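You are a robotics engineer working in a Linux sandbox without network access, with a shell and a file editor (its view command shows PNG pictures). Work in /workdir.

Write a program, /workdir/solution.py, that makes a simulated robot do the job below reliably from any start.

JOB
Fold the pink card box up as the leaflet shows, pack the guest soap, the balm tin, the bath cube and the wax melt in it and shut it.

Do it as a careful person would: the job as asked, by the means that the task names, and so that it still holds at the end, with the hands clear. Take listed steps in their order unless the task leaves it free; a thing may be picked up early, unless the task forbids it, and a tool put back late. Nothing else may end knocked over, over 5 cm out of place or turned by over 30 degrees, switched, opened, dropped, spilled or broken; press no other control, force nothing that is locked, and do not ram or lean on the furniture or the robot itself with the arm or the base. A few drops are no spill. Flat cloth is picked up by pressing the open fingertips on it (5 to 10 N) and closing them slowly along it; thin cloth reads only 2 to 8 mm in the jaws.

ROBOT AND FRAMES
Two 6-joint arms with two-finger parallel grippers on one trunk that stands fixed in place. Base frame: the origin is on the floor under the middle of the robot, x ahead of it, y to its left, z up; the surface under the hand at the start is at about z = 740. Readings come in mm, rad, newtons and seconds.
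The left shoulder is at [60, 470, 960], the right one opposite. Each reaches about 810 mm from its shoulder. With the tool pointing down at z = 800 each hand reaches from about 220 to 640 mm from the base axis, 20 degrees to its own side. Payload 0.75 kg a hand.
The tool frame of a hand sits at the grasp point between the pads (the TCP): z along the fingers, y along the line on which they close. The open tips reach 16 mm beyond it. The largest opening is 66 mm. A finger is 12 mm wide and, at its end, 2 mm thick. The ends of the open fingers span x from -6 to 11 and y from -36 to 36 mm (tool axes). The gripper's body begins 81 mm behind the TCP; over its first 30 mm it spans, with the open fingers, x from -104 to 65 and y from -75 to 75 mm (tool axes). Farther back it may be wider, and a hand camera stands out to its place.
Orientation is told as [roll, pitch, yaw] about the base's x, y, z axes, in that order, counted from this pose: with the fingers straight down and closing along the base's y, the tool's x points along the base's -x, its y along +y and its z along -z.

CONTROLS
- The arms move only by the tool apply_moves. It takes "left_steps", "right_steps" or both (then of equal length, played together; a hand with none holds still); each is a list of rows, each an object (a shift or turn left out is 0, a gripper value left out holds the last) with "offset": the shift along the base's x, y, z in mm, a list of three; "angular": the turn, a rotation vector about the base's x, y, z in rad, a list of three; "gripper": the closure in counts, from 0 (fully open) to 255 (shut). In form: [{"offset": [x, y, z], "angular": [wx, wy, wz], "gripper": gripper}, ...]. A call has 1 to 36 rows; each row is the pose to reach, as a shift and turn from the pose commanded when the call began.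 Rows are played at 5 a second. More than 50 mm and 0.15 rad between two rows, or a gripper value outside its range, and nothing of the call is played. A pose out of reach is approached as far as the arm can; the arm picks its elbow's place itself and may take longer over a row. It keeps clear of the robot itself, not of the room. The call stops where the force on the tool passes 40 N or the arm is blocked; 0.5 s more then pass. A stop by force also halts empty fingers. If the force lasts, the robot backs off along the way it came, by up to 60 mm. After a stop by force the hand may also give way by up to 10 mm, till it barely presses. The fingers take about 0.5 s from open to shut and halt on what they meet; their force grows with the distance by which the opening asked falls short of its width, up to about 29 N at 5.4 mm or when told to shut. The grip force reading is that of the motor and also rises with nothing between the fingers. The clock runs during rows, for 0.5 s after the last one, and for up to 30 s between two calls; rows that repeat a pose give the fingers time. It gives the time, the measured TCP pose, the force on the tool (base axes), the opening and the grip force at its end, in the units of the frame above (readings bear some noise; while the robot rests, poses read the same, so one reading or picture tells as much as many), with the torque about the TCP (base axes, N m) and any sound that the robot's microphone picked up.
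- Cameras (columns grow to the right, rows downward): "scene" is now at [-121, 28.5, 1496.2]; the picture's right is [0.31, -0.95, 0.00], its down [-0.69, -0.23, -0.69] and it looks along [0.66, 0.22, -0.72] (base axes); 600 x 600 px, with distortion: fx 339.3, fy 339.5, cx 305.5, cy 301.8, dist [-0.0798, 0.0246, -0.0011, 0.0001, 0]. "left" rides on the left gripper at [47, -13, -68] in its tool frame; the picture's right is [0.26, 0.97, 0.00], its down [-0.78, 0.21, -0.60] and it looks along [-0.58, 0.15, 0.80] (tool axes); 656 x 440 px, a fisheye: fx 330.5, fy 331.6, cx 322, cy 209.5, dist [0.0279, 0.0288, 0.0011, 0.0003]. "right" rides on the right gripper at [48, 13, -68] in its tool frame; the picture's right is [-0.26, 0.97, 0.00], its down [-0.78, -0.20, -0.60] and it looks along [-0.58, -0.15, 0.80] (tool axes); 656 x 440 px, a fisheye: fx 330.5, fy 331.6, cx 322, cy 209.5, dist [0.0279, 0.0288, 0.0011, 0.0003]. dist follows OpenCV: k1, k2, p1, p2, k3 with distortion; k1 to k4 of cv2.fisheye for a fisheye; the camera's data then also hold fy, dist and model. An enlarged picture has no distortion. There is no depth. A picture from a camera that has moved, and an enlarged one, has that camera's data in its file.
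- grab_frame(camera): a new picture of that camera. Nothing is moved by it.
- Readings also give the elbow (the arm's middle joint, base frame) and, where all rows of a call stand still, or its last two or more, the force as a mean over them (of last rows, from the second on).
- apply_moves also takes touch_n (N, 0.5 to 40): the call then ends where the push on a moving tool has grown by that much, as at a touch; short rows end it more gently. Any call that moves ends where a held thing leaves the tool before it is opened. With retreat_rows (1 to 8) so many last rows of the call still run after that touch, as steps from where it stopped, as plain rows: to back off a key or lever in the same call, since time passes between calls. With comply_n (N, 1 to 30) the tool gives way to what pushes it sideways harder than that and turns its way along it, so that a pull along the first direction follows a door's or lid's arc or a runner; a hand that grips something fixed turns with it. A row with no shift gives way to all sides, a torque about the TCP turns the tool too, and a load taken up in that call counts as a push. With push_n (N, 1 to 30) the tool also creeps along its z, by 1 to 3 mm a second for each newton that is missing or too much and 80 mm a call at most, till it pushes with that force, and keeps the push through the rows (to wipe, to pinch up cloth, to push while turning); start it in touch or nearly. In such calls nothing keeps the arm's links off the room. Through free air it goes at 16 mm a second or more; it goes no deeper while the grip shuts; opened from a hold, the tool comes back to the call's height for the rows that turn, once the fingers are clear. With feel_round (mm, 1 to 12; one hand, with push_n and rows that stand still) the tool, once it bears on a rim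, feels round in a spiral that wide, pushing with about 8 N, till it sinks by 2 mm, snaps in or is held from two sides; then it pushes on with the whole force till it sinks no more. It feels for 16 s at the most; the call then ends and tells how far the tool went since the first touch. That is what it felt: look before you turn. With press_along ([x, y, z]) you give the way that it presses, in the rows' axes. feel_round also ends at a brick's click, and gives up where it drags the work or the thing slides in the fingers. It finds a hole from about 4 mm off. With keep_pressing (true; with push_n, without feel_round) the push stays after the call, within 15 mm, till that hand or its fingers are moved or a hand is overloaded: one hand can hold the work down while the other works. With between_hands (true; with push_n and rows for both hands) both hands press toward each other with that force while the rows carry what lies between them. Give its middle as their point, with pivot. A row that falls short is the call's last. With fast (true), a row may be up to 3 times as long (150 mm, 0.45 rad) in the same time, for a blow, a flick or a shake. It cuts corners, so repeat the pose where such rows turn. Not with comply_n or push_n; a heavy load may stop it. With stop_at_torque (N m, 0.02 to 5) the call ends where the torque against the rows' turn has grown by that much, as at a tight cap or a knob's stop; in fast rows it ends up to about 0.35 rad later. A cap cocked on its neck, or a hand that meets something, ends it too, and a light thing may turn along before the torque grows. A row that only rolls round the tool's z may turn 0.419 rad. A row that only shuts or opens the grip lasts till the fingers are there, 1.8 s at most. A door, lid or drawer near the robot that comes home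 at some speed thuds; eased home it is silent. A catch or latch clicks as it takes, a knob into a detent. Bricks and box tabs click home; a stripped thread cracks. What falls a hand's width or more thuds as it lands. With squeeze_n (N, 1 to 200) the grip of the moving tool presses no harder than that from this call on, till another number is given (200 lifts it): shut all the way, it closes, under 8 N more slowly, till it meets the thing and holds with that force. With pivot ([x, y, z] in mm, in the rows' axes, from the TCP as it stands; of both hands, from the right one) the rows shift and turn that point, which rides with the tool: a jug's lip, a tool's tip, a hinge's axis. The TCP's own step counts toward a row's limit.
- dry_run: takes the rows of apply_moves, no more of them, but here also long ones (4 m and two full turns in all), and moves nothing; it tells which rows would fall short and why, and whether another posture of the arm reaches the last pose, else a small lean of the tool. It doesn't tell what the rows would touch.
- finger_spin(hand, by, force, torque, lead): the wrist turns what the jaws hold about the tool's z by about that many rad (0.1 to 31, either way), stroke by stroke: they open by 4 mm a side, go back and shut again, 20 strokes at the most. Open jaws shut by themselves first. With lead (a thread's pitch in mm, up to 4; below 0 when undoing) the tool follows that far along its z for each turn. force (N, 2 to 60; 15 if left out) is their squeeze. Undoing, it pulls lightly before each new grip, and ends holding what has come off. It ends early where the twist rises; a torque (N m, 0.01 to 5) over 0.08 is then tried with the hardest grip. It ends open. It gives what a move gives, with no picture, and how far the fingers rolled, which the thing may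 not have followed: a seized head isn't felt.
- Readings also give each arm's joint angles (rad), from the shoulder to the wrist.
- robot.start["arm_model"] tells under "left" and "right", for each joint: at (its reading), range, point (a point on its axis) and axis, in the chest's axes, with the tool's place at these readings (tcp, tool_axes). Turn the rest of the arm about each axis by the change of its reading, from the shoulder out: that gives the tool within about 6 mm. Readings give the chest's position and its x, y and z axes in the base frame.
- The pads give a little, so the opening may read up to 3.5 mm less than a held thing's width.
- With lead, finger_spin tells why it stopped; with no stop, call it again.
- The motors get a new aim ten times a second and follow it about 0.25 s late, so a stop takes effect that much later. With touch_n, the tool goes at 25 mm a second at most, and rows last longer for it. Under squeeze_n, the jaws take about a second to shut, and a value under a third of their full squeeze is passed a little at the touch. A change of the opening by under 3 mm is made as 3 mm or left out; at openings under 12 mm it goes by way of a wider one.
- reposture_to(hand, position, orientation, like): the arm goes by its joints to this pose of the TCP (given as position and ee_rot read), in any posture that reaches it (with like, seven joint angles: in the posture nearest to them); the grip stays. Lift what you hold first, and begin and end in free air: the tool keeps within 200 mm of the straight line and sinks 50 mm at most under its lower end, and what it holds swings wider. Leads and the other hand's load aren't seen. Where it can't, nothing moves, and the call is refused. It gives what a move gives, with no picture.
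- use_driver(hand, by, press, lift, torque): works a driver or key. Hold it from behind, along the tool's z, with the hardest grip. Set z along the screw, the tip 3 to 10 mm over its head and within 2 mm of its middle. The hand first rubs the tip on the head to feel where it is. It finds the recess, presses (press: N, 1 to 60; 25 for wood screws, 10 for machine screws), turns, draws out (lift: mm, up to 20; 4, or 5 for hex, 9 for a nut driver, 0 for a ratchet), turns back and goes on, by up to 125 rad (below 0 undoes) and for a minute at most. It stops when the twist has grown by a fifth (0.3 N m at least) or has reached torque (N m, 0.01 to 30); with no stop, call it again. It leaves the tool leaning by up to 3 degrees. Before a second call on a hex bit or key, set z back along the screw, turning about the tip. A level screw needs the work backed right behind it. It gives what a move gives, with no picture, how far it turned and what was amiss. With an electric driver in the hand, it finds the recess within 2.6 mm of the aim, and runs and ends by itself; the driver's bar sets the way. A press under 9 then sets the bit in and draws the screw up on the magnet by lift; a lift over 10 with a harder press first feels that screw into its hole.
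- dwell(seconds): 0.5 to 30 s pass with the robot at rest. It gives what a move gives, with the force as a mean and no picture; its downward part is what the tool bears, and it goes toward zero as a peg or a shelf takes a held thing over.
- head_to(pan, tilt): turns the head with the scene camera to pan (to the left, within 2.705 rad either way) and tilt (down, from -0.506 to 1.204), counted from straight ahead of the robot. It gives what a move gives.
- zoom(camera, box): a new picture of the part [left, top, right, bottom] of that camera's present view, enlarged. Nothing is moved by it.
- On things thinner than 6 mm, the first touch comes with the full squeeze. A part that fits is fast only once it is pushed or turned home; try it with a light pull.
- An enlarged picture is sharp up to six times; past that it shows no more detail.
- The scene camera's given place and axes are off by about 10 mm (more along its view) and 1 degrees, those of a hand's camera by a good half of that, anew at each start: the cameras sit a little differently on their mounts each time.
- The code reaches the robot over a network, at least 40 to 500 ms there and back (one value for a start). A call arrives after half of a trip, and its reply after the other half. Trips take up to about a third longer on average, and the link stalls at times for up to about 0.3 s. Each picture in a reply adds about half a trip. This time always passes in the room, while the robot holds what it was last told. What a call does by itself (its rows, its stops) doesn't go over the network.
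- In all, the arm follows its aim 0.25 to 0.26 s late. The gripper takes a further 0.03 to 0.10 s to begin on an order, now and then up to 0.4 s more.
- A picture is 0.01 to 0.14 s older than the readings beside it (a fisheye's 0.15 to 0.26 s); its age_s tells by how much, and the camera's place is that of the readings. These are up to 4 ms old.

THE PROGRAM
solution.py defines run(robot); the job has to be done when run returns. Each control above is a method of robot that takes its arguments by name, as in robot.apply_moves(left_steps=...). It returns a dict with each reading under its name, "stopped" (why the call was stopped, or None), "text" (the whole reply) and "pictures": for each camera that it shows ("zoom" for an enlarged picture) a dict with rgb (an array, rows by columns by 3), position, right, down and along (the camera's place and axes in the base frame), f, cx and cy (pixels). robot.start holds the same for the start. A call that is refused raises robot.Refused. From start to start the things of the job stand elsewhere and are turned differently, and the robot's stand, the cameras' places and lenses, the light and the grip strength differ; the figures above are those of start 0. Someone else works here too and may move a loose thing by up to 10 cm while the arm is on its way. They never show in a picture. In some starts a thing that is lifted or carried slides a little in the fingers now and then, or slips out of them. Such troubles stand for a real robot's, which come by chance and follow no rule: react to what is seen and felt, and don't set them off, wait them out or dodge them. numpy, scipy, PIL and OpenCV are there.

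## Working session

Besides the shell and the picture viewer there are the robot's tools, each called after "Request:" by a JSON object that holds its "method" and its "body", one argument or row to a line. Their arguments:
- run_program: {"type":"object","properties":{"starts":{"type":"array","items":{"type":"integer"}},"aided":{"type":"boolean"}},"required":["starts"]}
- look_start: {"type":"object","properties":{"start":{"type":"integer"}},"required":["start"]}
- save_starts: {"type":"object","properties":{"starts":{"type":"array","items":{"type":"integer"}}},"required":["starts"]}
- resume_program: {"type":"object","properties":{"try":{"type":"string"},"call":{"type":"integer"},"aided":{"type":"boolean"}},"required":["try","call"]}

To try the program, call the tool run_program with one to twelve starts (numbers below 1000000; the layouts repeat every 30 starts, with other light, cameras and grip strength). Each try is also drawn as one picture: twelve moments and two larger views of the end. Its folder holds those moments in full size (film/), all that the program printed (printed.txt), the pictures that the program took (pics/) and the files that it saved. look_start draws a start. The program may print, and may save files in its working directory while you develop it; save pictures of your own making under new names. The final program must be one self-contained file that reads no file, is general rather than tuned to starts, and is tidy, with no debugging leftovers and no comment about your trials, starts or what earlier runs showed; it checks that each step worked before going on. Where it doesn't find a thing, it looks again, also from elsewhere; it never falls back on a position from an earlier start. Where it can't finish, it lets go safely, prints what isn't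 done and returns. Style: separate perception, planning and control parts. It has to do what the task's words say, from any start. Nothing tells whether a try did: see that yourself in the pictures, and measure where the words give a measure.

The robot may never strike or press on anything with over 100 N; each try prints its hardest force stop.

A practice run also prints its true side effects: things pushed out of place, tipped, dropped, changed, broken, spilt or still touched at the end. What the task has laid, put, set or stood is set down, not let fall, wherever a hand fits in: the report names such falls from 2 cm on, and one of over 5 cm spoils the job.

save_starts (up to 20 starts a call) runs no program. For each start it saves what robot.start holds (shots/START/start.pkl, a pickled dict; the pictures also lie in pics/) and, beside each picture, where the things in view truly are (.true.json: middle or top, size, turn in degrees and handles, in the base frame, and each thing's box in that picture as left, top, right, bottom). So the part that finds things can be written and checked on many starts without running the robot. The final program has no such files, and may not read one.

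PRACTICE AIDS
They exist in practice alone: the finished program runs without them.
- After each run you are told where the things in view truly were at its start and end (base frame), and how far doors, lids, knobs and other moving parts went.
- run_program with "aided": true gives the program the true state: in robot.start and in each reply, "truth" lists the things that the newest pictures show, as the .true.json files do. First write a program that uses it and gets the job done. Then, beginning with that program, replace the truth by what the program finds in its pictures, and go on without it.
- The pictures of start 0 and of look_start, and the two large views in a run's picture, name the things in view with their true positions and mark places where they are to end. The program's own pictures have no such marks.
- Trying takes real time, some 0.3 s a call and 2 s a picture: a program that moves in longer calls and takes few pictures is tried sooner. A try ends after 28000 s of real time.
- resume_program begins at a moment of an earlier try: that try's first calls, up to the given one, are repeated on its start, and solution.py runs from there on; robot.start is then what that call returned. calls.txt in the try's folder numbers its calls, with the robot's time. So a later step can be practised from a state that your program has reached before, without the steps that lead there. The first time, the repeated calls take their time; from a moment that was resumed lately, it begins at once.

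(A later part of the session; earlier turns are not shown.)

```bash
cd /workdir && cat job.py
```

```text
from vision import *
from plan import *
from core import Motion
'## Control: moves on the carton'
class Hands:
    """Moves that most steps of the job are made of."""
    def __init__(s,robot):
        s.motion=Motion(robot); s.move=s.motion.move; s.arms=s.motion.arms; s.plan=Planner(s.arms); s.eyes=Eyes(robot,s.arms)
        s.carton=Carton((420,-60),0); s.holding={}
    def look(s,expected=None):
        """Finds the carton anew; the creases that are named have just been moved to about these angles."""
        expected=expected or {}; spans={name:sorted((angle,s.carton.angles[name])) for name,angle in expected.items()}
        s.carton=s.eyes.track(s.carton.bent(expected),{name:(low-15,high+20) for name,(low,high) in spans.items()})
        return s.carton
    def inspect(s,hand,expected):
        """Looks at the crease that is named first, again with the hand out of the way if that hides it."""
        s.look(expected)
        if s.eyes.tracker.doubt[next(iter(expected))]>6: s.park(hand); s.look(expected)
    def travel(s,**goals):
        """Through free air, over the top of the carton, to these poses."""
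        for hand in goals: s.holding.pop(hand,None)
        lifts={hand:s.plan.route(hand,goal,s.carton,goals.get(OTHER[hand]) or s.arms[OTHER[hand]].goal()) for hand,goal in goals.items()}
        rising={hand:[shifted(s.arms[hand].goal(),lifts[hand][0]*UP)] for hand in goals if lifts[hand][0]}
        sinking={hand:[goal] for hand,goal in goals.items() if lifts[hand][1]}
        if rising: s.move(**rising,step=45)
        s.motion.go(**{hand:shifted(goal,lifts[hand][1]*UP) for hand,goal in goals.items()})
        if sinking: s.move(**sinking)
    def park(s,*hands):
        away=[hand for hand in hands if np.linalg.norm(s.arms[hand].goal()[0]-PARKED[hand][0])>40]
        if away: s.travel(**{hand:(*PARKED[hand],s.arms[hand].opening) for hand in away})
    def hold_floor(s,hand,places,force,avoid=()):
        """The fingertips keep the base down till the hand is moved again."""
        if s.holding.get(hand)==places: return
        before=s.carton; pose=s.plan.press(hand,[before.at('base',[*place,0]) for place in places],[before.surface(),*avoid])
        s.travel(**{hand:shifted(pose,25*UP)}); s.move(**{hand:[pose,pose]},force={hand:[0*UP,-force*UP]},step=12)
        s.holding[hand]=places
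        if not s.look().is_near(before,10,5): raise Setback('the carton has moved')
    def make_sure_of_grip(s,hand,thickness=5):
        """Jaws halt at their first touch, so they are shut again till only card is between them."""
        arm=s.arms[hand]; pose=arm.goal()
        for _ in range(3):
            if arm.width>thickness: s.move(**{hand:[opened(pose,arm.width+3),pose]},wait=1)
        log('    grip',hand,arm.width,'lag %.1f'%arm.lag())
        if not 1<arm.width<thickness+4: raise Setback('the jaws missed the card')
    def pinch(s,hand,ready,shut=None,thickness=5):
        """The jaws come to the ready pose along their fingers, and shut there or on the way to another pose."""
        closing=[between(ready,shut,t) for t in shares(5)] if shut else [opened(ready,0)]
        s.travel(**{hand:backed(ready,45)}); s.move(**{hand:[ready,ready,*closing]},step=15,wait=2)
        s.make_sure_of_grip(hand,thickness)
    def let_go(s,hand):
        pose=opened(s.arms[hand].goal(),s.arms[hand].width+20); s.holding.pop(hand,None)
        s.move(**{hand:[pose,pose,backed(pose,45)]},step=20,squeeze_n=200)
    def carry(s,goal,step,force=None,**poses):
        """The carton goes along with the hands."""
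        stops=[s.carton.toward(goal,t) for t in shares(4)]
        s.move(**{hand:[carried(pose,s.carton,stop) for stop in stops] for hand,pose in poses.items()},step=step,force=force,wait=1)
        s.carton=stops[-1]
    def seesaw(s):
        """The right hand presses the raised lid down, which lifts the rest; gives its poses on the way back."""
        carton=s.carton; spot=on_panel('lid',122); low=s.plan.press('right',[carton.bent({'lid':0,'back wall':0}).at('lid',spot)])
        high=touching(carton.at('lid',spot)+HALF_CARD*UP,low[1])
        s.travel(right=shifted(high,15*UP)); s.move(right=[high,low],step=8,wait=1)
        if s.look({'base':9,'lid':11,'back wall':-2}).angles['base']<4: raise Setback('the blank did not rise')
        return [between(low,shifted(high,10*UP),t) for t in shares(8)]
    def take_edge(s,hand,fork,lowering):
        """The jaws close on the lifted edge while the other hand lowers the blank."""
        path=fork.approach(s.carton); s.carton=s.carton.tilted(0); shut=fork.pose(fork.bent(s.carton,fork.start))
        s.travel(**{hand:path[0]}); s.move(**{hand:path[1:]},step=12)
        s.move(**{hand:[between(path[-1],shut,t) for t in shares(len(lowering))],OTHER[hand]:lowering},wait=1)
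        s.make_sure_of_grip(hand)
    def get_clear(s):
        """Both hands let go of the card, back off and leave the view free."""
        for hand in HANDS:
            for action in (s.let_go,s.park):
                try: action(hand)
                except Setback: pass
'## The job, step by step'
class Unfinished(Exception):
    """A step could not be done."""
class Job(Hands):
    station=None
    def achieve(s,what,step,measure,wanted,least,tries=3):
        """Repeats a step till the measure is as wanted; the job cannot go on with less than the least."""
        for _ in range(tries):
            if measure()>=wanted: return
            try: step()
            except Setback as setback: log('  !! SETBACK',setback); s.start_afresh()
        if measure()<least: raise Unfinished(what)
    def start_afresh(s):
        s.get_clear()
        try:
            if s.eyes.room: s.carton=s.eyes.track(s.carton.tilted(0),{name:(-60,100) for name in PANELS if name not in s.eyes.fixed})
        except Setback: raise Unfinished('finding the carton again') from None
    def bend(s,names,step,wanted,least,tries=3):
        s.achieve('folding the '+' and '.join(names),partial(s.at_station,step),lambda:sum(s.carton.angles_of(names)),wanted,least,tries)
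    def off_station(s):
        goal=s.station[0]
        return np.linalg.norm(s.carton.place-goal.place)+3*abs(wrap(s.carton.yaw-goal.yaw))
    def bring_to(s,goal,mover):
        s.station=goal,mover
        s.achieve('moving the carton into reach',partial(mover,goal),lambda:-s.off_station(),-15,-35,tries=6)
    def at_station(s,step):
        """A carton that has been pushed away is brought back first."""
        if s.off_station()>55: s.bring_to(*s.station)
        step()
    def survey(s):
        """Finds the blank and the room, and learns the errors of the arms and cameras from the blank's outline."""
        s.park(*HANDS); s.carton,rough_room=s.eyes.first_look(); s.plan.obstacles=rough_room.obstacles; sightings=[]
        for hand in HANDS:
            seen=[]
            for pose in s.plan.tour(hand,s.carton):
                if len(seen)<6: s.travel(**{hand:pose}); seen+=s.eyes.sight(hand,s.carton)
            s.park(hand); sightings+=seen
        s.carton=s.eyes.settle(sightings,s.carton); s.plan.obstacles=s.eyes.room.obstacles
    def slide_blank(s,goal):
        """Two fingertips drag the blank, as far apart as it still lies flat."""
        blank=s.carton; goal=blank.toward(goal,48/max(40,abs(wrap(goal.yaw-blank.yaw)))); poses={}
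        ahead=[(60,160),(0,110)] if sum(blank.angles_of(FRONT))<15 else [(0,45),(0,20)]
        behind=[(0,-305),(60,-270),(70,-200)] if blank.angles['lid']<6 else [(30,-118),(0,-118)]
        for hand,places in zip(HANDS,(ahead,behind)):
            spots=[spot for spot in blank.at('base',[(*place,0) for place in places]) if spot[0]>s.eyes.room.edge+15]
            poses[hand]=s.plan.press(hand,spots,[blank.surface()],then=lambda pose:[carried(pose,blank,goal)])
        s.travel(**{hand:shifted(pose,25*UP) for hand,pose in poses.items()})
        s.move(**{hand:[pose,pose] for hand,pose in poses.items()},force=dict.fromkeys(HANDS,[0*UP,-4*UP]),step=12)
        s.carry(goal,10,{hand:2.5*unit(carried(pose,blank,goal)[0]-pose[0])-4*UP for hand,pose in poses.items()},**poses)
        s.move(**{hand:[shifted(s.arms[hand].goal(),40*UP)] for hand in HANDS}); s.look()
    def raise_lid(s):
        """A lid that stands off the table is the handle by which the rest of the blank is lifted."""
        s.hold_floor('left',[(-50,-108),(-50,-95),(-30,-60),(-30,-40)],20)
        rest=s.carton.angles['lid']; path,loads,out,down=scoop_stroke(s.carton)
        s.travel(right=shifted(path[0],20*UP+out)); s.move(right=[shifted(path[0],out)],force={'right':down},step=8)
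        s.move(right=path[:1],force={'right':loads[0]+down},step=4); s.move(right=path[1:],force={'right':loads[1:]},step=45,wait=2)
        s.move(right=path[-2:4:-1],force={'right':loads[0]},step=25); s.move(right=[shifted(path[5],30*unit(out))])
        s.look({'lid':min(rest+13,24),'back wall':s.carton.angles['back wall']})
    def lift_front(s):
        if s.carton.angles['lid']<16: s.raise_lid()
        s.park('left')
        return s.seesaw()
    def turn_side(s,hand,fork):
        s.move(**{hand:fork.arc(s.carton,fork.start,108)},step=15,wait=1); s.move(**{hand:fork.arc(s.carton,108,56)},step=20)
        s.look({fork.name:56,'lid':20,'base':0}); s.carton=s.carton.tilted(0)
    def raise_sides(s):
        """The left hand folds the far side and lifts the blank by it, so that the right hand gets under the near one."""
        raised=s.carton.bent({'far side':56}).tilted(22)
        if s.carton.angles['far side']<35:
            lowering=s.lift_front(); far=s.plan.fork('left',s.carton,'far side',[60],(45,52,58),108,[raised])
            s.take_edge('left',far,lowering); s.park('right'); s.turn_side('left',far)
        else:
            far=s.plan.fork('left',s.carton,'far side',[60],[56],56,[raised]); s.pinch('left',far.pose(s.carton,40))
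        level=s.carton.bent({'far side':56})
        s.move(left=[far.pose(level.tilted(22*t)) for t in shares(3)],step=20,wait=1)
        s.carton=level.tilted(s.look({'base':22,'lid':20}).angles['base']); near=s.plan.fork('right',s.carton,'near side',(25,45),(45,52,58),108)
        s.take_edge('right',near,[far.pose(level.tilted(22-22*t)) for t in shares(8)])
        s.let_go('left'); s.park('left'); s.turn_side('right',near); s.let_go('right'); s.look({'near side':53})
    def hold_for_sides(s):
        s.hold_floor('right',[(0,-55),(0,-45)],18,[s.carton.at('base',box_points((-150,150),(0,100),(100,200)))])
    def press_side(s,name):
        s.hold_for_sides(); path,loads=s.plan.side(s.carton,name)
        s.travel(left=path[0]); s.move(left=path[1:],force={'left':loads},step=12); s.motion.insist('left',path[-1],loads[-1],28)
        back=path[-2:len(path)//3:-1]; s.move(left=back+[shifted(back[-1],45*UP)],step=20)
        s.inspect('left',{name:90,**{ear:-38 for ear in PANELS if PANELS[ear][0]==name}})
    def swing_ear(s,hand,name,last):
        path=s.plan.ear(hand,s.carton,name,last); s.pinch(hand,opened(path[0],30))
        s.move(**{hand:path[1:-5]},step=15,stop_at_torque=0.9); s.move(**{hand:path[-5:]},step=15); s.let_go(hand); s.inspect(hand,{name:0.52*last})
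    def fold_front_ear(s,name):
        s.hold_for_sides(); s.swing_ear('left',name,150)
    def hold_for_front(s):
        s.hold_floor('right',[(0,-45)],25,[s.carton.at('base',box_points((-100,100),(-10,100),(110,300)))])
    def crease_front(s):
        """Breaks the three creases of the front, so that it can be rolled."""
        lowering=s.lift_front(); keys=[(16,18,18),(16,80,14),(62,30,6),(32,38,4)]
        fork=s.plan.fork('left',s.carton,'inner wall',[0],[52],100,[s.carton.tilted(0).bent_to(FRONT,key) for key in keys[1:3]])
        s.take_edge('left',fork,lowering); s.carton=s.carton.bent_to(FRONT,keys[0]).bent({'lid':18,'back wall':0})
        s.hold_for_front()
        path=[fork.pose(s.carton.bent_to(FRONT,state)) for state in through(keys,12)]; push=-12*s.carton.axes@[0,cos(20),sin(20)]
        s.move(left=[fork.pose(s.carton)],force={'left':push},wait=1)
        s.move(left=path[:6],force={'left':push},step=15,wait=1); spy(s); s.move(left=path[6:],step=15,wait=1)
        s.let_go('left'); s.look(dict(zip(FRONT,(26,32,10))))
    def clicks(s): return s.motion.heard.count('click')
    def roll_front(s):
        """Rolls the inner wall over the ears and closes the jaws on the double wall."""
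        s.hold_for_front(); path,loads=s.plan.roll(s.carton); arm=s.arms['left']; s.motion.heard=''
        s.travel(left=path[0]); s.move(left=path[1:-4],force={'left':loads[:-4]},step=12)
        s.move(left=path[-4:-2],force={'left':loads[-4:-2]},step=6,wait=1)
        s.move(left=path[-2:],right=[s.arms['right'].goal()],force={'left':loads[-2:],'right':-10*UP},step=6,wait=2)
        for _ in range(4):
            s.move(left=[opened(path[-1],arm.width+3),opened(path[-1],0)],force={'left':loads[-1]},wait=2)
            if arm.width<10.5: break
        log('    width',arm.width); spy(s)
        if arm.width<6.5: raise Setback('the inner wall did not roll in')
        s.press_wall_home(shifted(path[-1],1.5*s.carton.axes[:,1],0))
    def lock_front(s):
        pose=s.plan.wall_grip(s.carton,s.carton); s.pinch('left',opened(pose,40),thickness=11); s.press_wall_home(pose)
    def press_wall_home(s,pose):
        """With a light grip, so that the inner wall can slide down till its tabs click into their slots."""
        arm=s.arms['left']
        for push in (22,26):
            s.move(left=[pose],force={'left':-8*UP},wait=1,squeeze_n=9); s.move(left=[shifted(pose,-3*UP)],force={'left':-push*UP},wait=3)
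            log('    width',arm.width,s.motion.heard)
            if s.clicks()>1: break
            s.move(left=[opened(pose,arm.width+3),pose],wait=2,squeeze_n=200)
        s.move(left=[opened(pose,40),opened(pose,40),shifted(pose,60*UP,40)],squeeze_n=200)
        s.carton=s.carton.bent_to(CORNERS,[90]*4)
        if sum(s.look(LOCKED).angles_of(FRONT))>235: s.carton=s.carton.bent(LOCKED)
    def close_front(s):
        s.bend(FRONT,s.roll_front,235,235); s.achieve('locking the front wall',s.lock_front,s.clicks,2,1)
        s.carton=s.carton.bent_to(CORNERS,[90]*4); s.eyes.fixed|={*FRONT,*CORNERS}
    def move_box(s,goal):
        """The left hand takes the box by its front wall, sets it at the goal and keeps hold of it."""
        if s.holding.get('left')!='front wall':
            s.park('right'); s.pinch('left',opened(s.plan.wall_grip(s.carton,goal),40),thickness=11); s.holding['left']='front wall'
        s.carry(goal,20,left=s.arms['left'].goal()); s.look()
    def droop_back_wall(s):
        """Lifts the front while the back wall is held down, or the back ears would catch on the lid's corners."""
        if s.holding.get('left')!='front wall': s.move_box(s.carton)
        s.hold_floor('right',[(40,-122)],22); grip=s.arms['left'].goal()
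        lifted=shifted(carried(grip,s.carton,s.carton.tilted(13)),-11*UP)
        s.move(left=[lifted],force={'left':4*UP},step=12,wait=1); spy(s); s.move(left=[grip,grip],force={'left':[0*UP,-8*UP]},step=12)
    def fold_back_ear(s,name):
        if s.holding.get('left')!='front wall' or s.carton.angles['near back ear']<20: s.droop_back_wall()
        s.swing_ear('right',name,162)
    def hold_for_back(s):
        s.hold_floor('left',[(0,-45),(0,-35)],20,[s.carton.bent_to(BACK,(75,17)).surface(['lid'])])
    def raise_back(s,with_flap):
        s.hold_for_back(); (ready,shut,*path),loads=s.plan.pull(s.carton,with_flap)
        s.travel(right=shifted(ready,-45*s.carton.frame('flap')[0][:,1])); s.move(right=[ready],step=15)
        s.move(right=[between(ready,shut,t) for t in shares(6)],wait=1); s.make_sure_of_grip('right')
        s.move(right=path,force={'right':loads},step=25); s.let_go('right')
        s.look(dict(zip(BACK,(27,25,50 if with_flap else s.carton.angles['flap']))))
    def fold_wing(s,name,whole):
        if s.carton.angles[name]<35 and sum(s.carton.angles_of(BACK[:2]))<35: s.raise_back(False)
        s.hold_for_back(); (ready,shut,*path),loads=s.plan.wing(s.carton,name,whole); s.pinch('right',ready,shut)
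        s.move(right=path,force={'right':loads},step=15); s.let_go('right')
        s.inspect('right',{name:88,'back wall':3,'lid':6} if whole else {name:56,'lid':s.carton.angles['lid']})
    def packed(s):
        """The treats that lie on the floor of the box."""
        return [name for name,(foot,_) in s.eyes.treats.items() if (np.abs(s.carton.local('base',foot)[:2])<(80,62)).all()]
    def transfer(s,name):
        arm=s.arms['left']; treats=s.eyes.treats; pick,put=s.plan.transfer(s.carton,name,treats)
        s.travel(left=shifted(pick,45*UP)); foot=treats[name][0]
        if not s.eyes.spot_treats([name],foot,40) or np.linalg.norm(treats[name][0]-foot)>8: raise Setback(f'the {name} has moved')
        pick=shifted(pick,treats[name][0]-foot)
        s.move(left=[shifted(pick,30*UP),pick],step=14); s.move(left=[opened(pick,0)],wait=4,squeeze_n=16); log('    held',name,arm.width)
        if arm.width<14: raise Setback(f'the jaws missed the {name}')
        put=opened(put,arm.width+11)
        s.move(left=[shifted(pick,75*UP,0)],step=35); s.motion.go(left=shifted(put,75*UP,0))
        s.move(left=[shifted(put,12*UP,0)],step=25); s.move(left=[shifted(put,-UP,0)],step=5); log('    put',arm.width,arm.lag())
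        s.move(left=[put,put,put,shifted(put,70*UP)],squeeze_n=200)
        treats[name]=s.carton.at('base',[*SLOTS[name],HALF_CARD]),s.carton.yaw
    def find_treats(s):
        """With the scene camera, and with the left hand's for those that are hidden from it."""
        s.park(*HANDS); s.eyes.find_treats(s.look())
        for share in (0,1,0.5):
            missing=[name for name in TREATS if name not in s.eyes.treats]; place=s.carton.centre+share*(s.eyes.room.tray-s.carton.centre)
            if missing: s.travel(left=s.plan.overlook(place,s.carton)); s.eyes.spot_treats(missing,place,150)
    def pack(s):
        """Treats that have come to lie in another one's slot are set right first."""
        s.find_treats(); inside=s.packed(); outside=[name for name in s.eyes.treats if name not in inside]
        for name in inside:
            place=s.carton.local('base',s.eyes.treats[name][0])[:2]
            if any(np.linalg.norm(place-SLOTS[other])<50 for other in outside): s.transfer(name)
        for name in outside: s.transfer(name)
        s.find_treats()
    def shut(s):
        """The right hand swings the lid over and then backs the box, while the left hand tucks the flap in."""
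        carton=s.carton; ahead=carton.axes[:,1]; holding,way=s.plan.tuck(carton); (first,*path),loads=s.plan.swing(carton)
        s.travel(left=shifted(holding,25*UP),right=backed(first,115)); s.move(left=[holding],right=[backed(first,50)],step=15)
        s.move(left=[holding],right=[first],force={'left':-18*UP},step=20)
        s.move(left=[holding],right=path,force={'left':[-18*UP-(load@ahead)*ahead for load in loads],'right':loads},step=15)
        carton=s.look({'back wall':89,'lid':63}); (touch,*tuck),(weight,*loads)=tuck_stroke(carton,*way); out=shifted(holding,50*ahead+8*UP)
        s.move(left=[out,shifted(out,15*ahead+75*UP),shifted(touch,25*UP)],right=path[-1:],force={'right':ahead-5*UP},step=25)
        s.move(left=[touch],force={'left':weight},step=9)
        behind=pushing(carton.bent({'back wall':88}),'back wall',on_panel('back wall',38),path[-1][1])
        s.move(right=[shifted(path[-1],10*UP-10*ahead),shifted(behind,45*UP-25*ahead),shifted(behind,-15*ahead),behind],step=20)
        for pose,load in zip(tuck,loads):
            s.move(left=[pose],right=[behind],force={'left':load,'right':max(4,-load@ahead)*ahead},step=6,wait=1); spy(s)
        s.move(right=[shifted(behind,20*UP-30*ahead)],step=15); s.move(left=[shifted(tuck[-1],60*UP)],step=15)
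        s.carton=carton.bent_to(BACK,(88,92,88)); s.park(*HANDS); s.look({'back wall':88,'lid':92})
    def steps(s):
        yield lambda:s.achieve('finding the blank',s.survey,lambda:bool(s.eyes.room),True,True)
        yield lambda:s.bring_to(front_station(s.eyes.room),s.slide_blank)
        yield lambda:s.bend(['lid'],s.raise_lid,20,16,tries=7)
        yield lambda:s.bend(['near side'],s.raise_sides,40,30,tries=4)
        for end in ('near','far'): yield lambda:s.bend([end+' side'],partial(s.press_side,end+' side'),82,78)
        for end in ('near','far'): yield lambda:s.bend([end+' front ear'],partial(s.fold_front_ear,end+' front ear'),66,55)
        yield lambda:s.bend(FRONT,s.crease_front,45,35,tries=4)
        yield s.close_front
        yield lambda:s.bring_to(back_station(s.eyes.room),s.move_box)
        for end in ('near','far'): yield lambda:s.bend([end+' back ear'],partial(s.fold_back_ear,end+' back ear'),77,70)
        yield lambda:(s.let_go('left'),s.park('right'))
        yield lambda:s.bend(BACK[:2],partial(s.raise_back,False),40,35)
        yield lambda:s.bend(['far wing'],partial(s.fold_wing,'far wing',False),42,35)
        for end in ('near','far'): yield lambda:s.bend([end+' wing'],partial(s.fold_wing,end+' wing',True),81,75)
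        yield lambda:s.bend(BACK,partial(s.raise_back,True),72,62)
        yield lambda:s.achieve('packing the treats',partial(s.at_station,s.pack),lambda:len(s.packed()),4,4,tries=7)
        yield lambda:s.bend(BACK[:2],s.shut,173,170)
def run(robot):
    job=Job(robot)
    try:
        for step in job.steps(): step()
    except (Unfinished,Setback,robot.Refused) as trouble:
        job.get_clear(); print(f'Not done: {trouble}, and all that comes after it.')
def spy(s): pass
```

```bash
cd /workdir && cat plan.py
```

```text
from carton import *
'## Planning: the shape of the hand, and poses on the carton'
PAD_MIDDLE=2.
'# The edge and the top of the plate that the arms stand on.'
PLATE_X,PLATE_Z=176.,843.
BODY=np.vstack([box_points(*spans) for spans in (((-22,20),(-77,77),(-102,-77)),((-43,12),(-22,22),(-150,-90)),((-120,-62),(-25,25),(-145,-98)),((38,65),(-15,15),(-97,-60)),((-43,25),(-36,36),(-215,-145)))])
def finger_shape(heights,count):
    """Points on the pad and the back of a finger, which tapers over its last 66 mm."""
    taper=np.minimum(heights/66,1)
    return np.array([(x,y,TIP-height) for height,t in zip(heights,taper) for x in np.linspace(-5-25*t,7+20*t,count) for y in (6.5*t,2+25*t)])
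FINGER=finger_shape(np.linspace(0,89,12),3)
FINE_FINGER=finger_shape(np.linspace(0,59.4,41),9)
def finger_points(pose,finger,shape=FINE_FINGER): return (shape+[0,pose[2]/2,0])*[1,finger,1]@pose[1].T+pose[0]
def hand_points(pose,without_tips=0):
    shape=FINGER[FINGER[:,2]<=TIP-without_tips]
    return np.vstack([finger_points(pose,1,shape),finger_points(pose,-1,shape),BODY@pose[1].T+pose[0]])
def off_plate(points): return np.maximum(points[...,0]-PLATE_X,points[...,2]-PLATE_Z)
def leaning(lean,azimuth,yaw):
    """Tool axes with the wrist leaning toward the azimuth."""
    return spin(lean,(-sin(azimuth),cos(azimuth),0))@spin(yaw)@DOWNWARD
PARKED={'left':(np.array([320,430,950.]),leaning(10,90,0)),'right':(np.array([330,-450,930.]),leaning(15,-90,0))}
def fingertip_at(point,R,opening=0,finger=0): return point-R@[PAD_MIDDLE,finger*opening/2,TIP],R,opening
def touching(point,R):
    """The shut fingertips rest on a level surface at this point."""
    lowest=min(R[2]@[x-PAD_MIDDLE,y,0] for x in (-6,10) for y in (-2,2))
    return fingertip_at(point-lowest*UP,R)
def carried(pose,old,new):
    """The pose that goes along with a carton that is moved."""
    R=new.axes@old.axes.T
    return new.centre+R@(pose[0]-old.centre),R@pose[1],pose[2]
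def gap(carton,name,points,beyond=0):
    """How far the points stay off the panel's outer face."""
    local=carton.local(name,points); outline=np.array(PANELS[name][3])
    over=((local[:,:2]>=outline.min(0)-beyond)&(local[:,:2]<=outline.max(0)+beyond)).all(1)
    return -HALF_CARD-local[over,2].max() if over.any() else np.inf
def pushing(carton,name,place,R,opening=0,finger=0,off=0):
    """A finger (both, if 0) bears on the panel's outer face."""
    pose=fingertip_at(carton.at(name,place),R,opening,finger)
    points=np.vstack([finger_points(pose,each) for each in ([finger] if finger else [-1,1])])
    return shifted(pose,(gap(carton,name,points)-off)*carton.normal(name))
def pinching(carton,name,place,pointing,flip):
    """The jaws lie on both faces of a panel and point as nearly as they can in the given way."""
    normal=carton.normal(name)
    return fingertip_at(carton.at(name,place),tool(pointing-normal*(pointing@normal),flip*normal))
def from_front(carton,slope,lean,flip):
    """Tool axes that point back and down, closing in the plane of the lid's swing."""
    return tool(carton.axes@[tan(lean),-cos(slope),-sin(slope)],flip*carton.axes@[0,-sin(slope),cos(slope)])
def viewing(target,yaw,dip,bank):
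    """The hand's camera looks at the target."""
    R=spin(yaw)@turn(np.radians([bank,dip,0]))@DOWNWARD
    return target-R@([47,0,-68]+235*unit([-0.45,0,0.89])),R,OPEN
def gripping(foot,height,yaw,lean,flip,opening):
    """On a treat that stands on this point, with the wrist leaning toward the yaw and the jaws closing across it."""
    along=spin(yaw)[:,0]
    return fingertip_at(foot+(0.3*height+7*sin(lean))*UP,tool(-tan(lean)*along-UP,flip*cross(along,UP)),opening)
'## Planning: the strokes that bend the creases'
'# Card springs back, so each crease is bent well past the angle at which it is to rest.'
class Fork:
    """The jaws slide over the lifted edge of a panel, take it by its faces and turn it."""
    WIDTHS={'far side':51.2,'near side':51.2,'flap':41.9,'inner wall':48.8}
    DEPTH=32
    def __init__(s,name,along,start,lean,flip):
        s.name,s.along,s.start,s.lean,s.flip=name,along,start,lean,flip
    def bent(s,carton,angle):
        if s.name=='inner wall': return carton.bent_to(FRONT,angle*np.array([0.3,0.35,0.35]))
        return carton.bent({s.name:angle})
    def axes(s,carton):
        """Out from the crease, along it and across the card."""
        x,y=PANELS[s.name][2]
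        return np.array([[x,y,0],[-y,x,0],UP])@carton.frame(s.name)[0].T
    def edge(s,carton): return carton.at(s.name,on_panel(s.name,s.WIDTHS[s.name],s.along))
    def pose(s,carton,opening=0,across=0):
        out,along,normal=s.axes(carton); R=tool(-cos(s.lean)*out-sin(s.lean)*along,s.flip*normal)
        return fingertip_at(s.edge(carton)-s.DEPTH*out+across*normal+UP,R,opening)
    def arc(s,carton,first,last,step=12): return [s.pose(s.bent(carton,angle)) for angle in sweep(first,last,step)]
    def approach(s,carton):
        """With open jaws, till the lower finger lies under the edge."""
        bent=s.bent(carton.tilted(0),s.start); slope=s.axes(bent)[0]
        pose=shifted(s.pose(bent,OPEN,OPEN/2-2),s.edge(carton)-s.edge(bent)-UP)
        lowest=min(finger_points(pose,finger)[:,2].min() for finger in (1,-1))
        pose=shifted(pose,max(0,TABLE+1.5-lowest)/slope[2]*slope); out=(s.DEPTH*cos(s.start)+10)*unit(slope*[1,1,0])
        return [shifted(pose,out+40*UP),shifted(pose,out),pose]
def scoop_stroke(carton):
    """A pad lifts the flap's edge, by friction while it lies flat and from below once it stands off the table.

    Gives the path, its loads, the way out of it and the load that keeps the fingertip down at first."""
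    edge=[*on_panel('flap',41.9,-30)[:2],-HALF_CARD]; inward=carton.axes[:,1]
    height=carton.at('flap',edge)[2]-TABLE; back,lid,flap=carton.angles_of(BACK) if height>=7 else (0,0,0)
    tilt,depth,push,down=(5,0,12,4) if height<7 else (30,min(12,height-1),2,0)
    R=tool(sin(tilt)*inward-cos(tilt)*UP,inward); rises=(60-lid)*np.linspace(0,1,11)**1.4
    lifted=[carton.bent_to(BACK,(back+(12-back)*np.tanh(rise/16),lid+rise,flap)) for rise in rises]
    path=[fingertip_at(state.at('flap',edge)+depth*R[:,2],R,OPEN,-1) for state in lifted]
    return path,np.outer(np.interp(rises,[0,20],[push,12]),inward),-(9+depth)*inward,-down*UP
def side_stroke(carton,name,lean,swing,roll):
    """The shut fingertips press a raised side over onto the base."""
    R=leaning(lean,carton.yaw+swing,carton.yaw+roll); angles=sweep(min(carton.angles[name],95),159)
    def pose(angle,off=0): return pushing(carton.bent({name:angle}),name,[PANELS[name][2][0]*np.interp(angle,[50,100],[144,136.5]),25,0],R,off=off)
    loads=[np.interp(angle,[angles[0],100,135,150],[0,8,10,21])*carton.bent({name:angle}).normal(name) for angle in angles]
    return [pose(angles[0],10)]+[pose(angle) for angle in angles],loads
def ear_stroke(carton,name,last,out,pointing,flip):
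    """The jaws take an ear from above and swing it round; a front ear is lifted over the slot by leaning its side out."""
    side=PANELS[name][0]; place=[PANELS[side][2][0]*131.5,PANELS[name][2][1]*(78.2+out),0]
    first,upright=carton.angles[name],min(carton.angles[side],89); leant=min(upright-4,80) if 'front' in name else upright
    keys=[(first,upright),(max(first,55),leant),(110,leant),(last,upright),(last,upright),(last-50,upright)]
    poses=[pinching(carton.bent_to((name,side),state),name,place,pointing,flip) for state in keys[:1]+through(keys,13)]
    return poses[:1]+[shifted(pose,2*UP) for pose in poses[1:]]
def roll_stroke(carton,lean,flip):
    """The inner finger curls the front over the ears, the outer one stands the wall up, and both close on it.

    Keys: the three creases, tilt of the hand, slack of the outer finger, loads back and down, and the inner finger's place."""
    keys=np.array([(*carton.angles_of(FRONT),42,60,0,0,42),(60,42,20,42,40,5,3,42),(82,52,25,38,20,2,6,42),(88,68,30,20,14,1,6,42),(89,84,33,5,8,1,6,43),(89,95,42,-4,4,1,7,44),(89,95,60,-8,1,0,9,44),(90,75,105,-8,-6,-3,0,42)])
    def pose(state,off=0):
        bent=carton.bent_to(FRONT,state); tilt,slack=state[3:5]; R=from_front(carton,90-tilt,lean,-flip); closing=-flip*R[:,1]
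        wide=pushing(bent,'inner wall',on_panel('inner wall',state[7]),R,OPEN,-flip,off)
        spare=gap(bent,'front wall',finger_points(wide,flip),np.interp(slack,[0,10],[4,150]))-slack
        spare=np.clip(spare/max(0.3,closing@bent.normal('front wall')),0,OPEN)
        return shifted(wide,closing*spare/2,OPEN-spare)
    states=[a+(b-a)*t for a,b in zip(keys,keys[1:]) for t in shares(2)]
    return [pose(keys[0],10)]+[pose(state) for state in states],[carton.axes@[0,-state[5],-state[6]] for state in states]
def pull_stroke(carton,with_flap,slack,lean,flip):
    """The jaws take the flap and crease the lid and the back wall by a pull; then they may fold the flap.

    Keys: back wall, lid, flap, and loads ahead and up."""
    back,lid,flap=carton.angles_of(BACK); fork=Fork('flap',0,0,lean,flip)
    keys=[(back,max(lid,45-back-flap),flap,0,0),(18,52,slack,2,6),(45,40,slack,1,8),(72,24,slack,1,9)]
    keys+=[(30,68,slack,1,-4),(22,16,105,0,0),(36,30,58,0,0)] if with_flap else [(32,28,slack,0,0)]
    start=carton.bent_to(BACK,keys[0]); states=through(keys,12)
    ready=shifted(fork.pose(start,OPEN,OPEN/2-5),fork.edge(carton)-fork.edge(start))
    return [ready]+[fork.pose(carton.bent_to(BACK,state)) for state in [keys[0]]+states],[carton.axes@[0,*state[3:]] for state in states]
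def wing_stroke(carton,name,whole,lean,flip):
    """The jaws take a wing by its end and turn it; then they may lay the lid on the table and press the wing over.

    Keys: the lid's rise (%), wing, roll and lean of the hand, opening, and loads inward and down."""
    sign=PANELS[name][2][0]; place=[sign*122,-244.6,0]; back,lid,now=carton.angles_of([*BACK[:2],name])
    lift=max(0,54-back-lid) if back+lid>30 else 0; lid+=lift
    def pose(state):
        rise,angle,roll,slant,opening=state[:5]
        bent=carton.bent({'back wall':back*max(0,0.013*rise-0.3),'lid':lid*rise/100,name:angle}); axes=bent.bent({name:roll}).frame(name)[0]
        R=tool(axes@[-sign*sin(slant),cos(slant),0],flip*axes[:,2])
        return pushing(bent,name,place,R,opening,-flip) if opening else fingertip_at(bent.at(name,place),R)
    keys=[(100,now,now,lean,0,0,0),(100,95,95,lean,0,0,0)]
    if whole: keys+=[(0,105,105,100,0,0,4),(0,120,120,103,0,1,6),(0,125,112,103,12,4,10),(0,135,102,100,24,4,13),(0,148,95,97,30,3,15),(0,160,92,95,30,3,18),(0,160,92,95,30,3,18),(0,125,90,95,30,0,0),(0,92,90,95,34,0,0)]
    else: keys+=[(100,115,115,lean,0,0,0),(100,62,62,lean,0,0,0)]
    states=through(keys,14); lifted=carton.bent({'lid':lid})
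    ready=shifted(pose(keys[0]),carton.at(name,place)-lifted.at(name,place)+min(13,2*lift)*lifted.normal(name),44)
    return [ready]+[pose(state) for state in [keys[0]]+states],[carton.axes@[-sign*state[5],0,-state[6]] for state in states]
def swing_stroke(carton,lean,roll):
    """The shut fingertips push low on the lid till it hangs over the box.

    Keys: back wall, lid, slope of the hand, and loads ahead and up."""
    keys=[(*carton.angles_of(BACK[:2]),20,0,0),(45,38,22,4,1),(77,42,26,5,-1),(89,47,30,6,-3),(89,63,35,4,-5)]
    def pose(state,off=0):
        level,down=cos(state[2]),sin(state[2])
        R=tool(carton.axes@[sin(lean)*level,cos(lean)*level,-down],carton.axes@[0,down,level])@spin(roll)
        return pushing(carton.bent_to(BACK[:2],state),'lid',on_panel('lid',72,-45*np.radians(lean)),R,off=off)
    states=through(keys,8)
    return [pose(keys[0],6)]+[pose(state) for state in states],[carton.axes@[0,*state[3:]] for state in states]
def tuck_stroke(carton,lean,flip):
    """One finger folds the flap in and then meets the front wall, while the other presses the lid down flush.

    Keys: back wall, lid, flap, and loads back and down."""
    keys=[(*carton.angles_of(BACK),0,3),(88,65,70,3,3),(88,66,88,7,3),(88,68,106,10,3),(88,74,106,10,4),(88,80,104,10,5)]
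    def folding(state):
        bent=carton.bent_to(BACK,state)
        poses=[pushing(bent,'flap',on_panel('flap',27),from_front(carton,slope,lean,flip),38,-flip) for slope in range(90,40,-2)]
        return min(poses,key=lambda pose:abs(gap(bent,'lid',finger_points(pose,flip),20)))
    def pressing(angle,slope): return pushing(carton.bent_to(BACK,(88,angle)),'lid',on_panel('lid',120),from_front(carton,slope,lean,flip),38,flip)
    path=[folding(state) for state in keys]+[pressing(81,75),pressing(84,90),pressing(92,92)]
    return path,[carton.axes@[0,-back,-down] for *_,back,down in keys+[(0,5),(0,5),(0,8)]]
'## Planning: the choice of stations, postures and routes'
FLIPS=(1,-1)
ROLLS=(0,90,180,270)
LIFTS=(0,30,60,100,150)
SLOTS={'guest soap':(-40,-33),'balm tin':(40,-30),'bath cube':(40,27),'wax melt':(-40,27)}
def front_station(room):
    """Where the left hand reaches the sides and the front, between the robot, the tray and the leaflet."""
    yaw=35 if room.edge>275 else 30; ahead,left,_=Carton((0,0),yaw).surface().max(0)
    return Carton((min(max(room.edge+100,375),room.leaflet-ahead-4),min(-40,room.tray_right-left-12)),yaw)
def back_station(room):
    """Where the right hand reaches the back wall, the wings and the flap."""
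    return Carton((410,min(0,room.tray_right-150)),-22)
class Planner:
    """Chooses among the ways to hold the hand the one that keeps best clear."""
    def __init__(s,arms): s.arms=arms; s.obstacles=np.zeros((0,3))
    def margin(s,hand,poses,tree,floor):
        arm=s.arms[hand]; postures=[arm.joints_for(pose) for pose in poses]
        if np.abs(np.diff(postures,axis=0)).max()>2: return -100
        worst=min(30,150*min(map(arm.chain.room,postures)))
        for pose in poses:
            if worst<=floor: break
            points=hand_points(pose,without_tips=20); nearest=tree.query(points,distance_upper_bound=40)[0].min()
            worst=min(worst,2*off_plate(points).min(),2.5*(points[-len(BODY):,2].min()-TABLE-3),1.5*(nearest-4))
        return worst
    def best(s,hand,options,poses_for,cost,avoid=()):
        """The option whose poses keep farthest from joint limits and obstacles, less its cost."""
        tree=cKDTree(np.vstack([s.obstacles,hand_points(s.arms[OTHER[hand]].goal()),*avoid])); top,chosen=-np.inf,None
        for price,option in sorted((cost(*option),option) for option in options):
            floor=max(top+price,-3)
            if floor>=30: break
            margin=s.margin(hand,poses_for(*option),tree,floor)
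            if margin>floor: top,chosen=margin-price,option
        if chosen is None: raise Setback(f'the {hand} hand has no room')
        log('  plan',hand,chosen,'margin %.0f'%(top+cost(*chosen)))
        return chosen
    def route(s,hand,end,carton,other_pose):
        """How far to rise before a free move and to come down after it, so that the hand keeps clear."""
        arm=s.arms[hand]; start=arm.goal(); tree=cKDTree(np.vstack([s.obstacles,hand_points(other_pose)])); top,chosen=-np.inf,None
        for lifts in sorted(product(LIFTS,LIFTS),key=sum):
            first,last=(arm.joints_for(shifted(pose,lift*UP)) for pose,lift in zip((start,end),lifts))
            if any(lift and arm.chain.room(q)<0.05 for lift,q in zip(lifts,(first,last))): continue
            postures=np.linspace(first,last,int(np.abs(last-first).max()/0.15)+8)
            points=np.stack([hand_points((*arm.true_pose(q),max(start[2],end[2])))[::2] for q in postures])
            nearest=np.min([carton.distance(points),tree.query(points,distance_upper_bound=40)[0],points[...,2]-TABLE,off_plate(points)+15],0)
            from_ends=np.minimum(*(np.linalg.norm(points-points[i],axis=2) for i in (0,-1)))
            score=(nearest-np.minimum(22,8+0.25*from_ends)).min()
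            if score>top: top,chosen=score,lifts
            if top>0: break
        if top<-4: log('  !! route',hand,chosen,round(top))
        return chosen
    def tour(s,hand,blank):
        """Poses from which the hand's camera sees the blank, in postures that differ as much as they can."""
        arm=s.arms[hand]; tree=cKDTree(s.obstacles); middle=15 if hand=='left' else -135; poses=[]
        for yaw,dip,bank,x,y in product(range(-180,180,30),(-10,10,30),(-30,0,30),(-60,40),(-60,60)):
            pose=viewing(blank.at('base',[x,middle+y,0]),yaw,dip,bank); points=hand_points(pose)
            if arm.room_at(pose)>0.2 and points[:,0].min()>PLATE_X-20 and points[:,2].min()>TABLE+70 and tree.query(points,distance_upper_bound=70)[0].min()>60: poses.append(pose)
        postures=np.array([arm.joints_for(pose) for pose in poses]); chosen=[postures[:,5].argmax()]
        for _ in range(9): chosen.append(np.linalg.norm(postures[:,None]-postures[chosen],axis=2).min(1).argmax())
        return [poses[i] for i in sorted(chosen[:6],key=lambda i:postures[i,5])+chosen[6:]]
    def overlook(s,place,carton):
        """A pose from which the left hand's camera sees the table round this place."""
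        def pose(yaw,dip): return viewing(place+40*UP,yaw,dip,0)
        return pose(*s.best('left',product(range(-90,91,30),(10,25)),lambda *option:[pose(*option)]*2,lambda yaw,dip:-0.1*dip,[carton.surface()]))
    def press(s,hand,spots,avoid=(),then=lambda pose:[]):
        """A pose for the shut fingertips on one of the spots, the first ones preferred."""
        outward=90 if hand=='left' else -90
        def pose(i,lean,swing,roll): return touching(spots[i]+HALF_CARD*UP,leaning(lean,outward+swing,outward+swing+roll))
        options=[option for option in product(range(len(spots)),(0,20,30,38),(-60,-30,0,30,60),ROLLS) if option[1] or not option[2]]
        return pose(*s.best(hand,options,lambda *option:[pose(*option),shifted(pose(*option),70*UP),*then(pose(*option))],lambda i,lean,*_:2*i+0.09*lean,avoid))
    def fork(s,hand,carton,name,alongs,starts,last,later=()):
        """A grip on the lifted edge that can turn the panel to its last angle and follow it into the later states."""
        def poses(*option):
            fork=Fork(name,*option)
            return fork.approach(carton)+fork.arc(carton.tilted(0),fork.start,last,25)+[fork.pose(state) for state in later]
        return Fork(name,*s.best(hand,product(alongs,starts,range(-35,36,7),FLIPS),poses,lambda along,start,lean,flip:0.14*abs(lean)+0.35*start))
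    def stroke(s,hand,make,options,cost,entry=lambda pose:[]):
        """The best of the strokes that make gives for these options."""
        def poses(*option):
            path=make(*option)[0]
            return entry(path[0])+path[::2]
        return make(*s.best(hand,options,poses,cost))
    def side(s,carton,name):
        return s.stroke('left',partial(side_stroke,carton,name),product((10,20),(90,60,30),range(0,360,30)),lambda lean,swing,roll:0.17*lean-0.05*swing)
    def ear(s,hand,carton,name,last):
        away=unit((carton.at(name,on_panel(name,0))-s.arms[hand].chain.shoulder)*[1,1,0])
        def make(out,lean,swing,flip): return ear_stroke(carton,name,last,out,tan(lean)*spin(swing)@away-UP,flip),None
        options=product((45,34),(0,10,20,30),range(-120,121,40),FLIPS)
        return s.stroke(hand,make,options,lambda out,lean,swing,flip:0.26*lean+0.02*abs(swing)-0.5*(out-45),lambda pose:[backed(pose,45,30),opened(pose,30)])[0]
    def roll(s,carton):
        return s.stroke('left',partial(roll_stroke,carton),product((-20,-10,0,10,20),FLIPS),lambda lean,flip:0.35*abs(lean),lambda pose:[shifted(pose,70*UP)])
    def wall_grip(s,carton,goal):
        """A pinch on the locked front wall that can take the box to the goal."""
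        def pose(lean,flip): return pinching(carton,'front wall',[0,103.5,3.5],carton.axes@[tan(lean),0,-1],flip)
        return pose(*s.best('left',product((0,-15,15),FLIPS),lambda *option:[pose(*option),carried(pose(*option),carton,goal)],lambda lean,flip:0.17*abs(lean)))
    def pull(s,carton,with_flap):
        options=product((0,10,20,30),(-30,-15,0,15,30),FLIPS)
        return s.stroke('right',partial(pull_stroke,carton,with_flap),options,lambda slack,lean,flip:0.17*abs(lean)+0.2*abs(slack-carton.angles['flap']))
    def wing(s,carton,name,whole):
        leans=(18,25,35) if sum(carton.angles_of(BACK[:2]))>30 else (60,80,100)
        return s.stroke('right',partial(wing_stroke,carton,name,whole),product(leans,FLIPS),lambda lean,flip:-0.1*lean,lambda pose:[backed(pose,45)])
    def swing(s,carton):
        def cost(lean,roll): return 0.17*abs(lean)-3*min(12,carton.distance(hand_points(swing_stroke(carton,lean,roll)[0][0],30)).min())
        return s.stroke('right',partial(swing_stroke,carton),product((-45,-30,-15),(240,270,300)),cost)
    def tuck(s,carton):
        """A pose that holds the front wall down, and the lean and flip with which the same hand then tucks the flap in."""
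        def holding(*way): return touching(carton.at('base',[0,78,53]),from_front(carton,42,*way))
        hanging=carton.bent_to(BACK,(88,55,50))
        way=s.best('left',product((-15,0,15),FLIPS),lambda *way:[holding(*way)]+tuck_stroke(hanging,*way)[0][::2],lambda lean,flip:0.17*abs(lean))
        return holding(*way),way
    def transfer(s,carton,name,treats):
        """The poses at which a treat is picked up and put down in its slot."""
        *sides,height=TREATS[name]; foot,yaw=treats[name]; slot=carton.at('base',[*SLOTS[name],HALF_CARD])
        others=[place+box_points(*[(-side/2,side/2) for side in TREATS[other][:2]],(0,TREATS[other][2]),6)@spin(angle).T for other,(place,angle) in treats.items() if other!=name]
        tree=cKDTree(np.vstack([carton.surface(),*others]))
        def poses(turned,facing,lean,flip):
            width=sides[0 if turned%180==90 else 1]
            return gripping(foot,height,yaw+turned,lean,flip,min(OPEN,width+22)),gripping(slot,height,carton.yaw+facing,lean,flip,width+10)
        def cost(turned,facing,lean,flip):
            pick,put=poses(turned,facing,lean,flip); tips=np.vstack([finger_points(pose,finger) for pose in (pick,put) for finger in FLIPS])
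            return 0.4*lean+put[2]/2-4*min(6,tree.query(tips)[0].min())
        turns=[turned for turned in range(0,360,30 if name=='balm tin' else 90) if turned%180!=90 or sides[0]<52]
        options=product(turns,(90,180),(0,10,20),FLIPS)
        return poses(*s.best('left',options,lambda *option:[shifted(pose,rise*UP) for pose in poses(*option) for rise in (0,70)],cost,[tree.data]))
```

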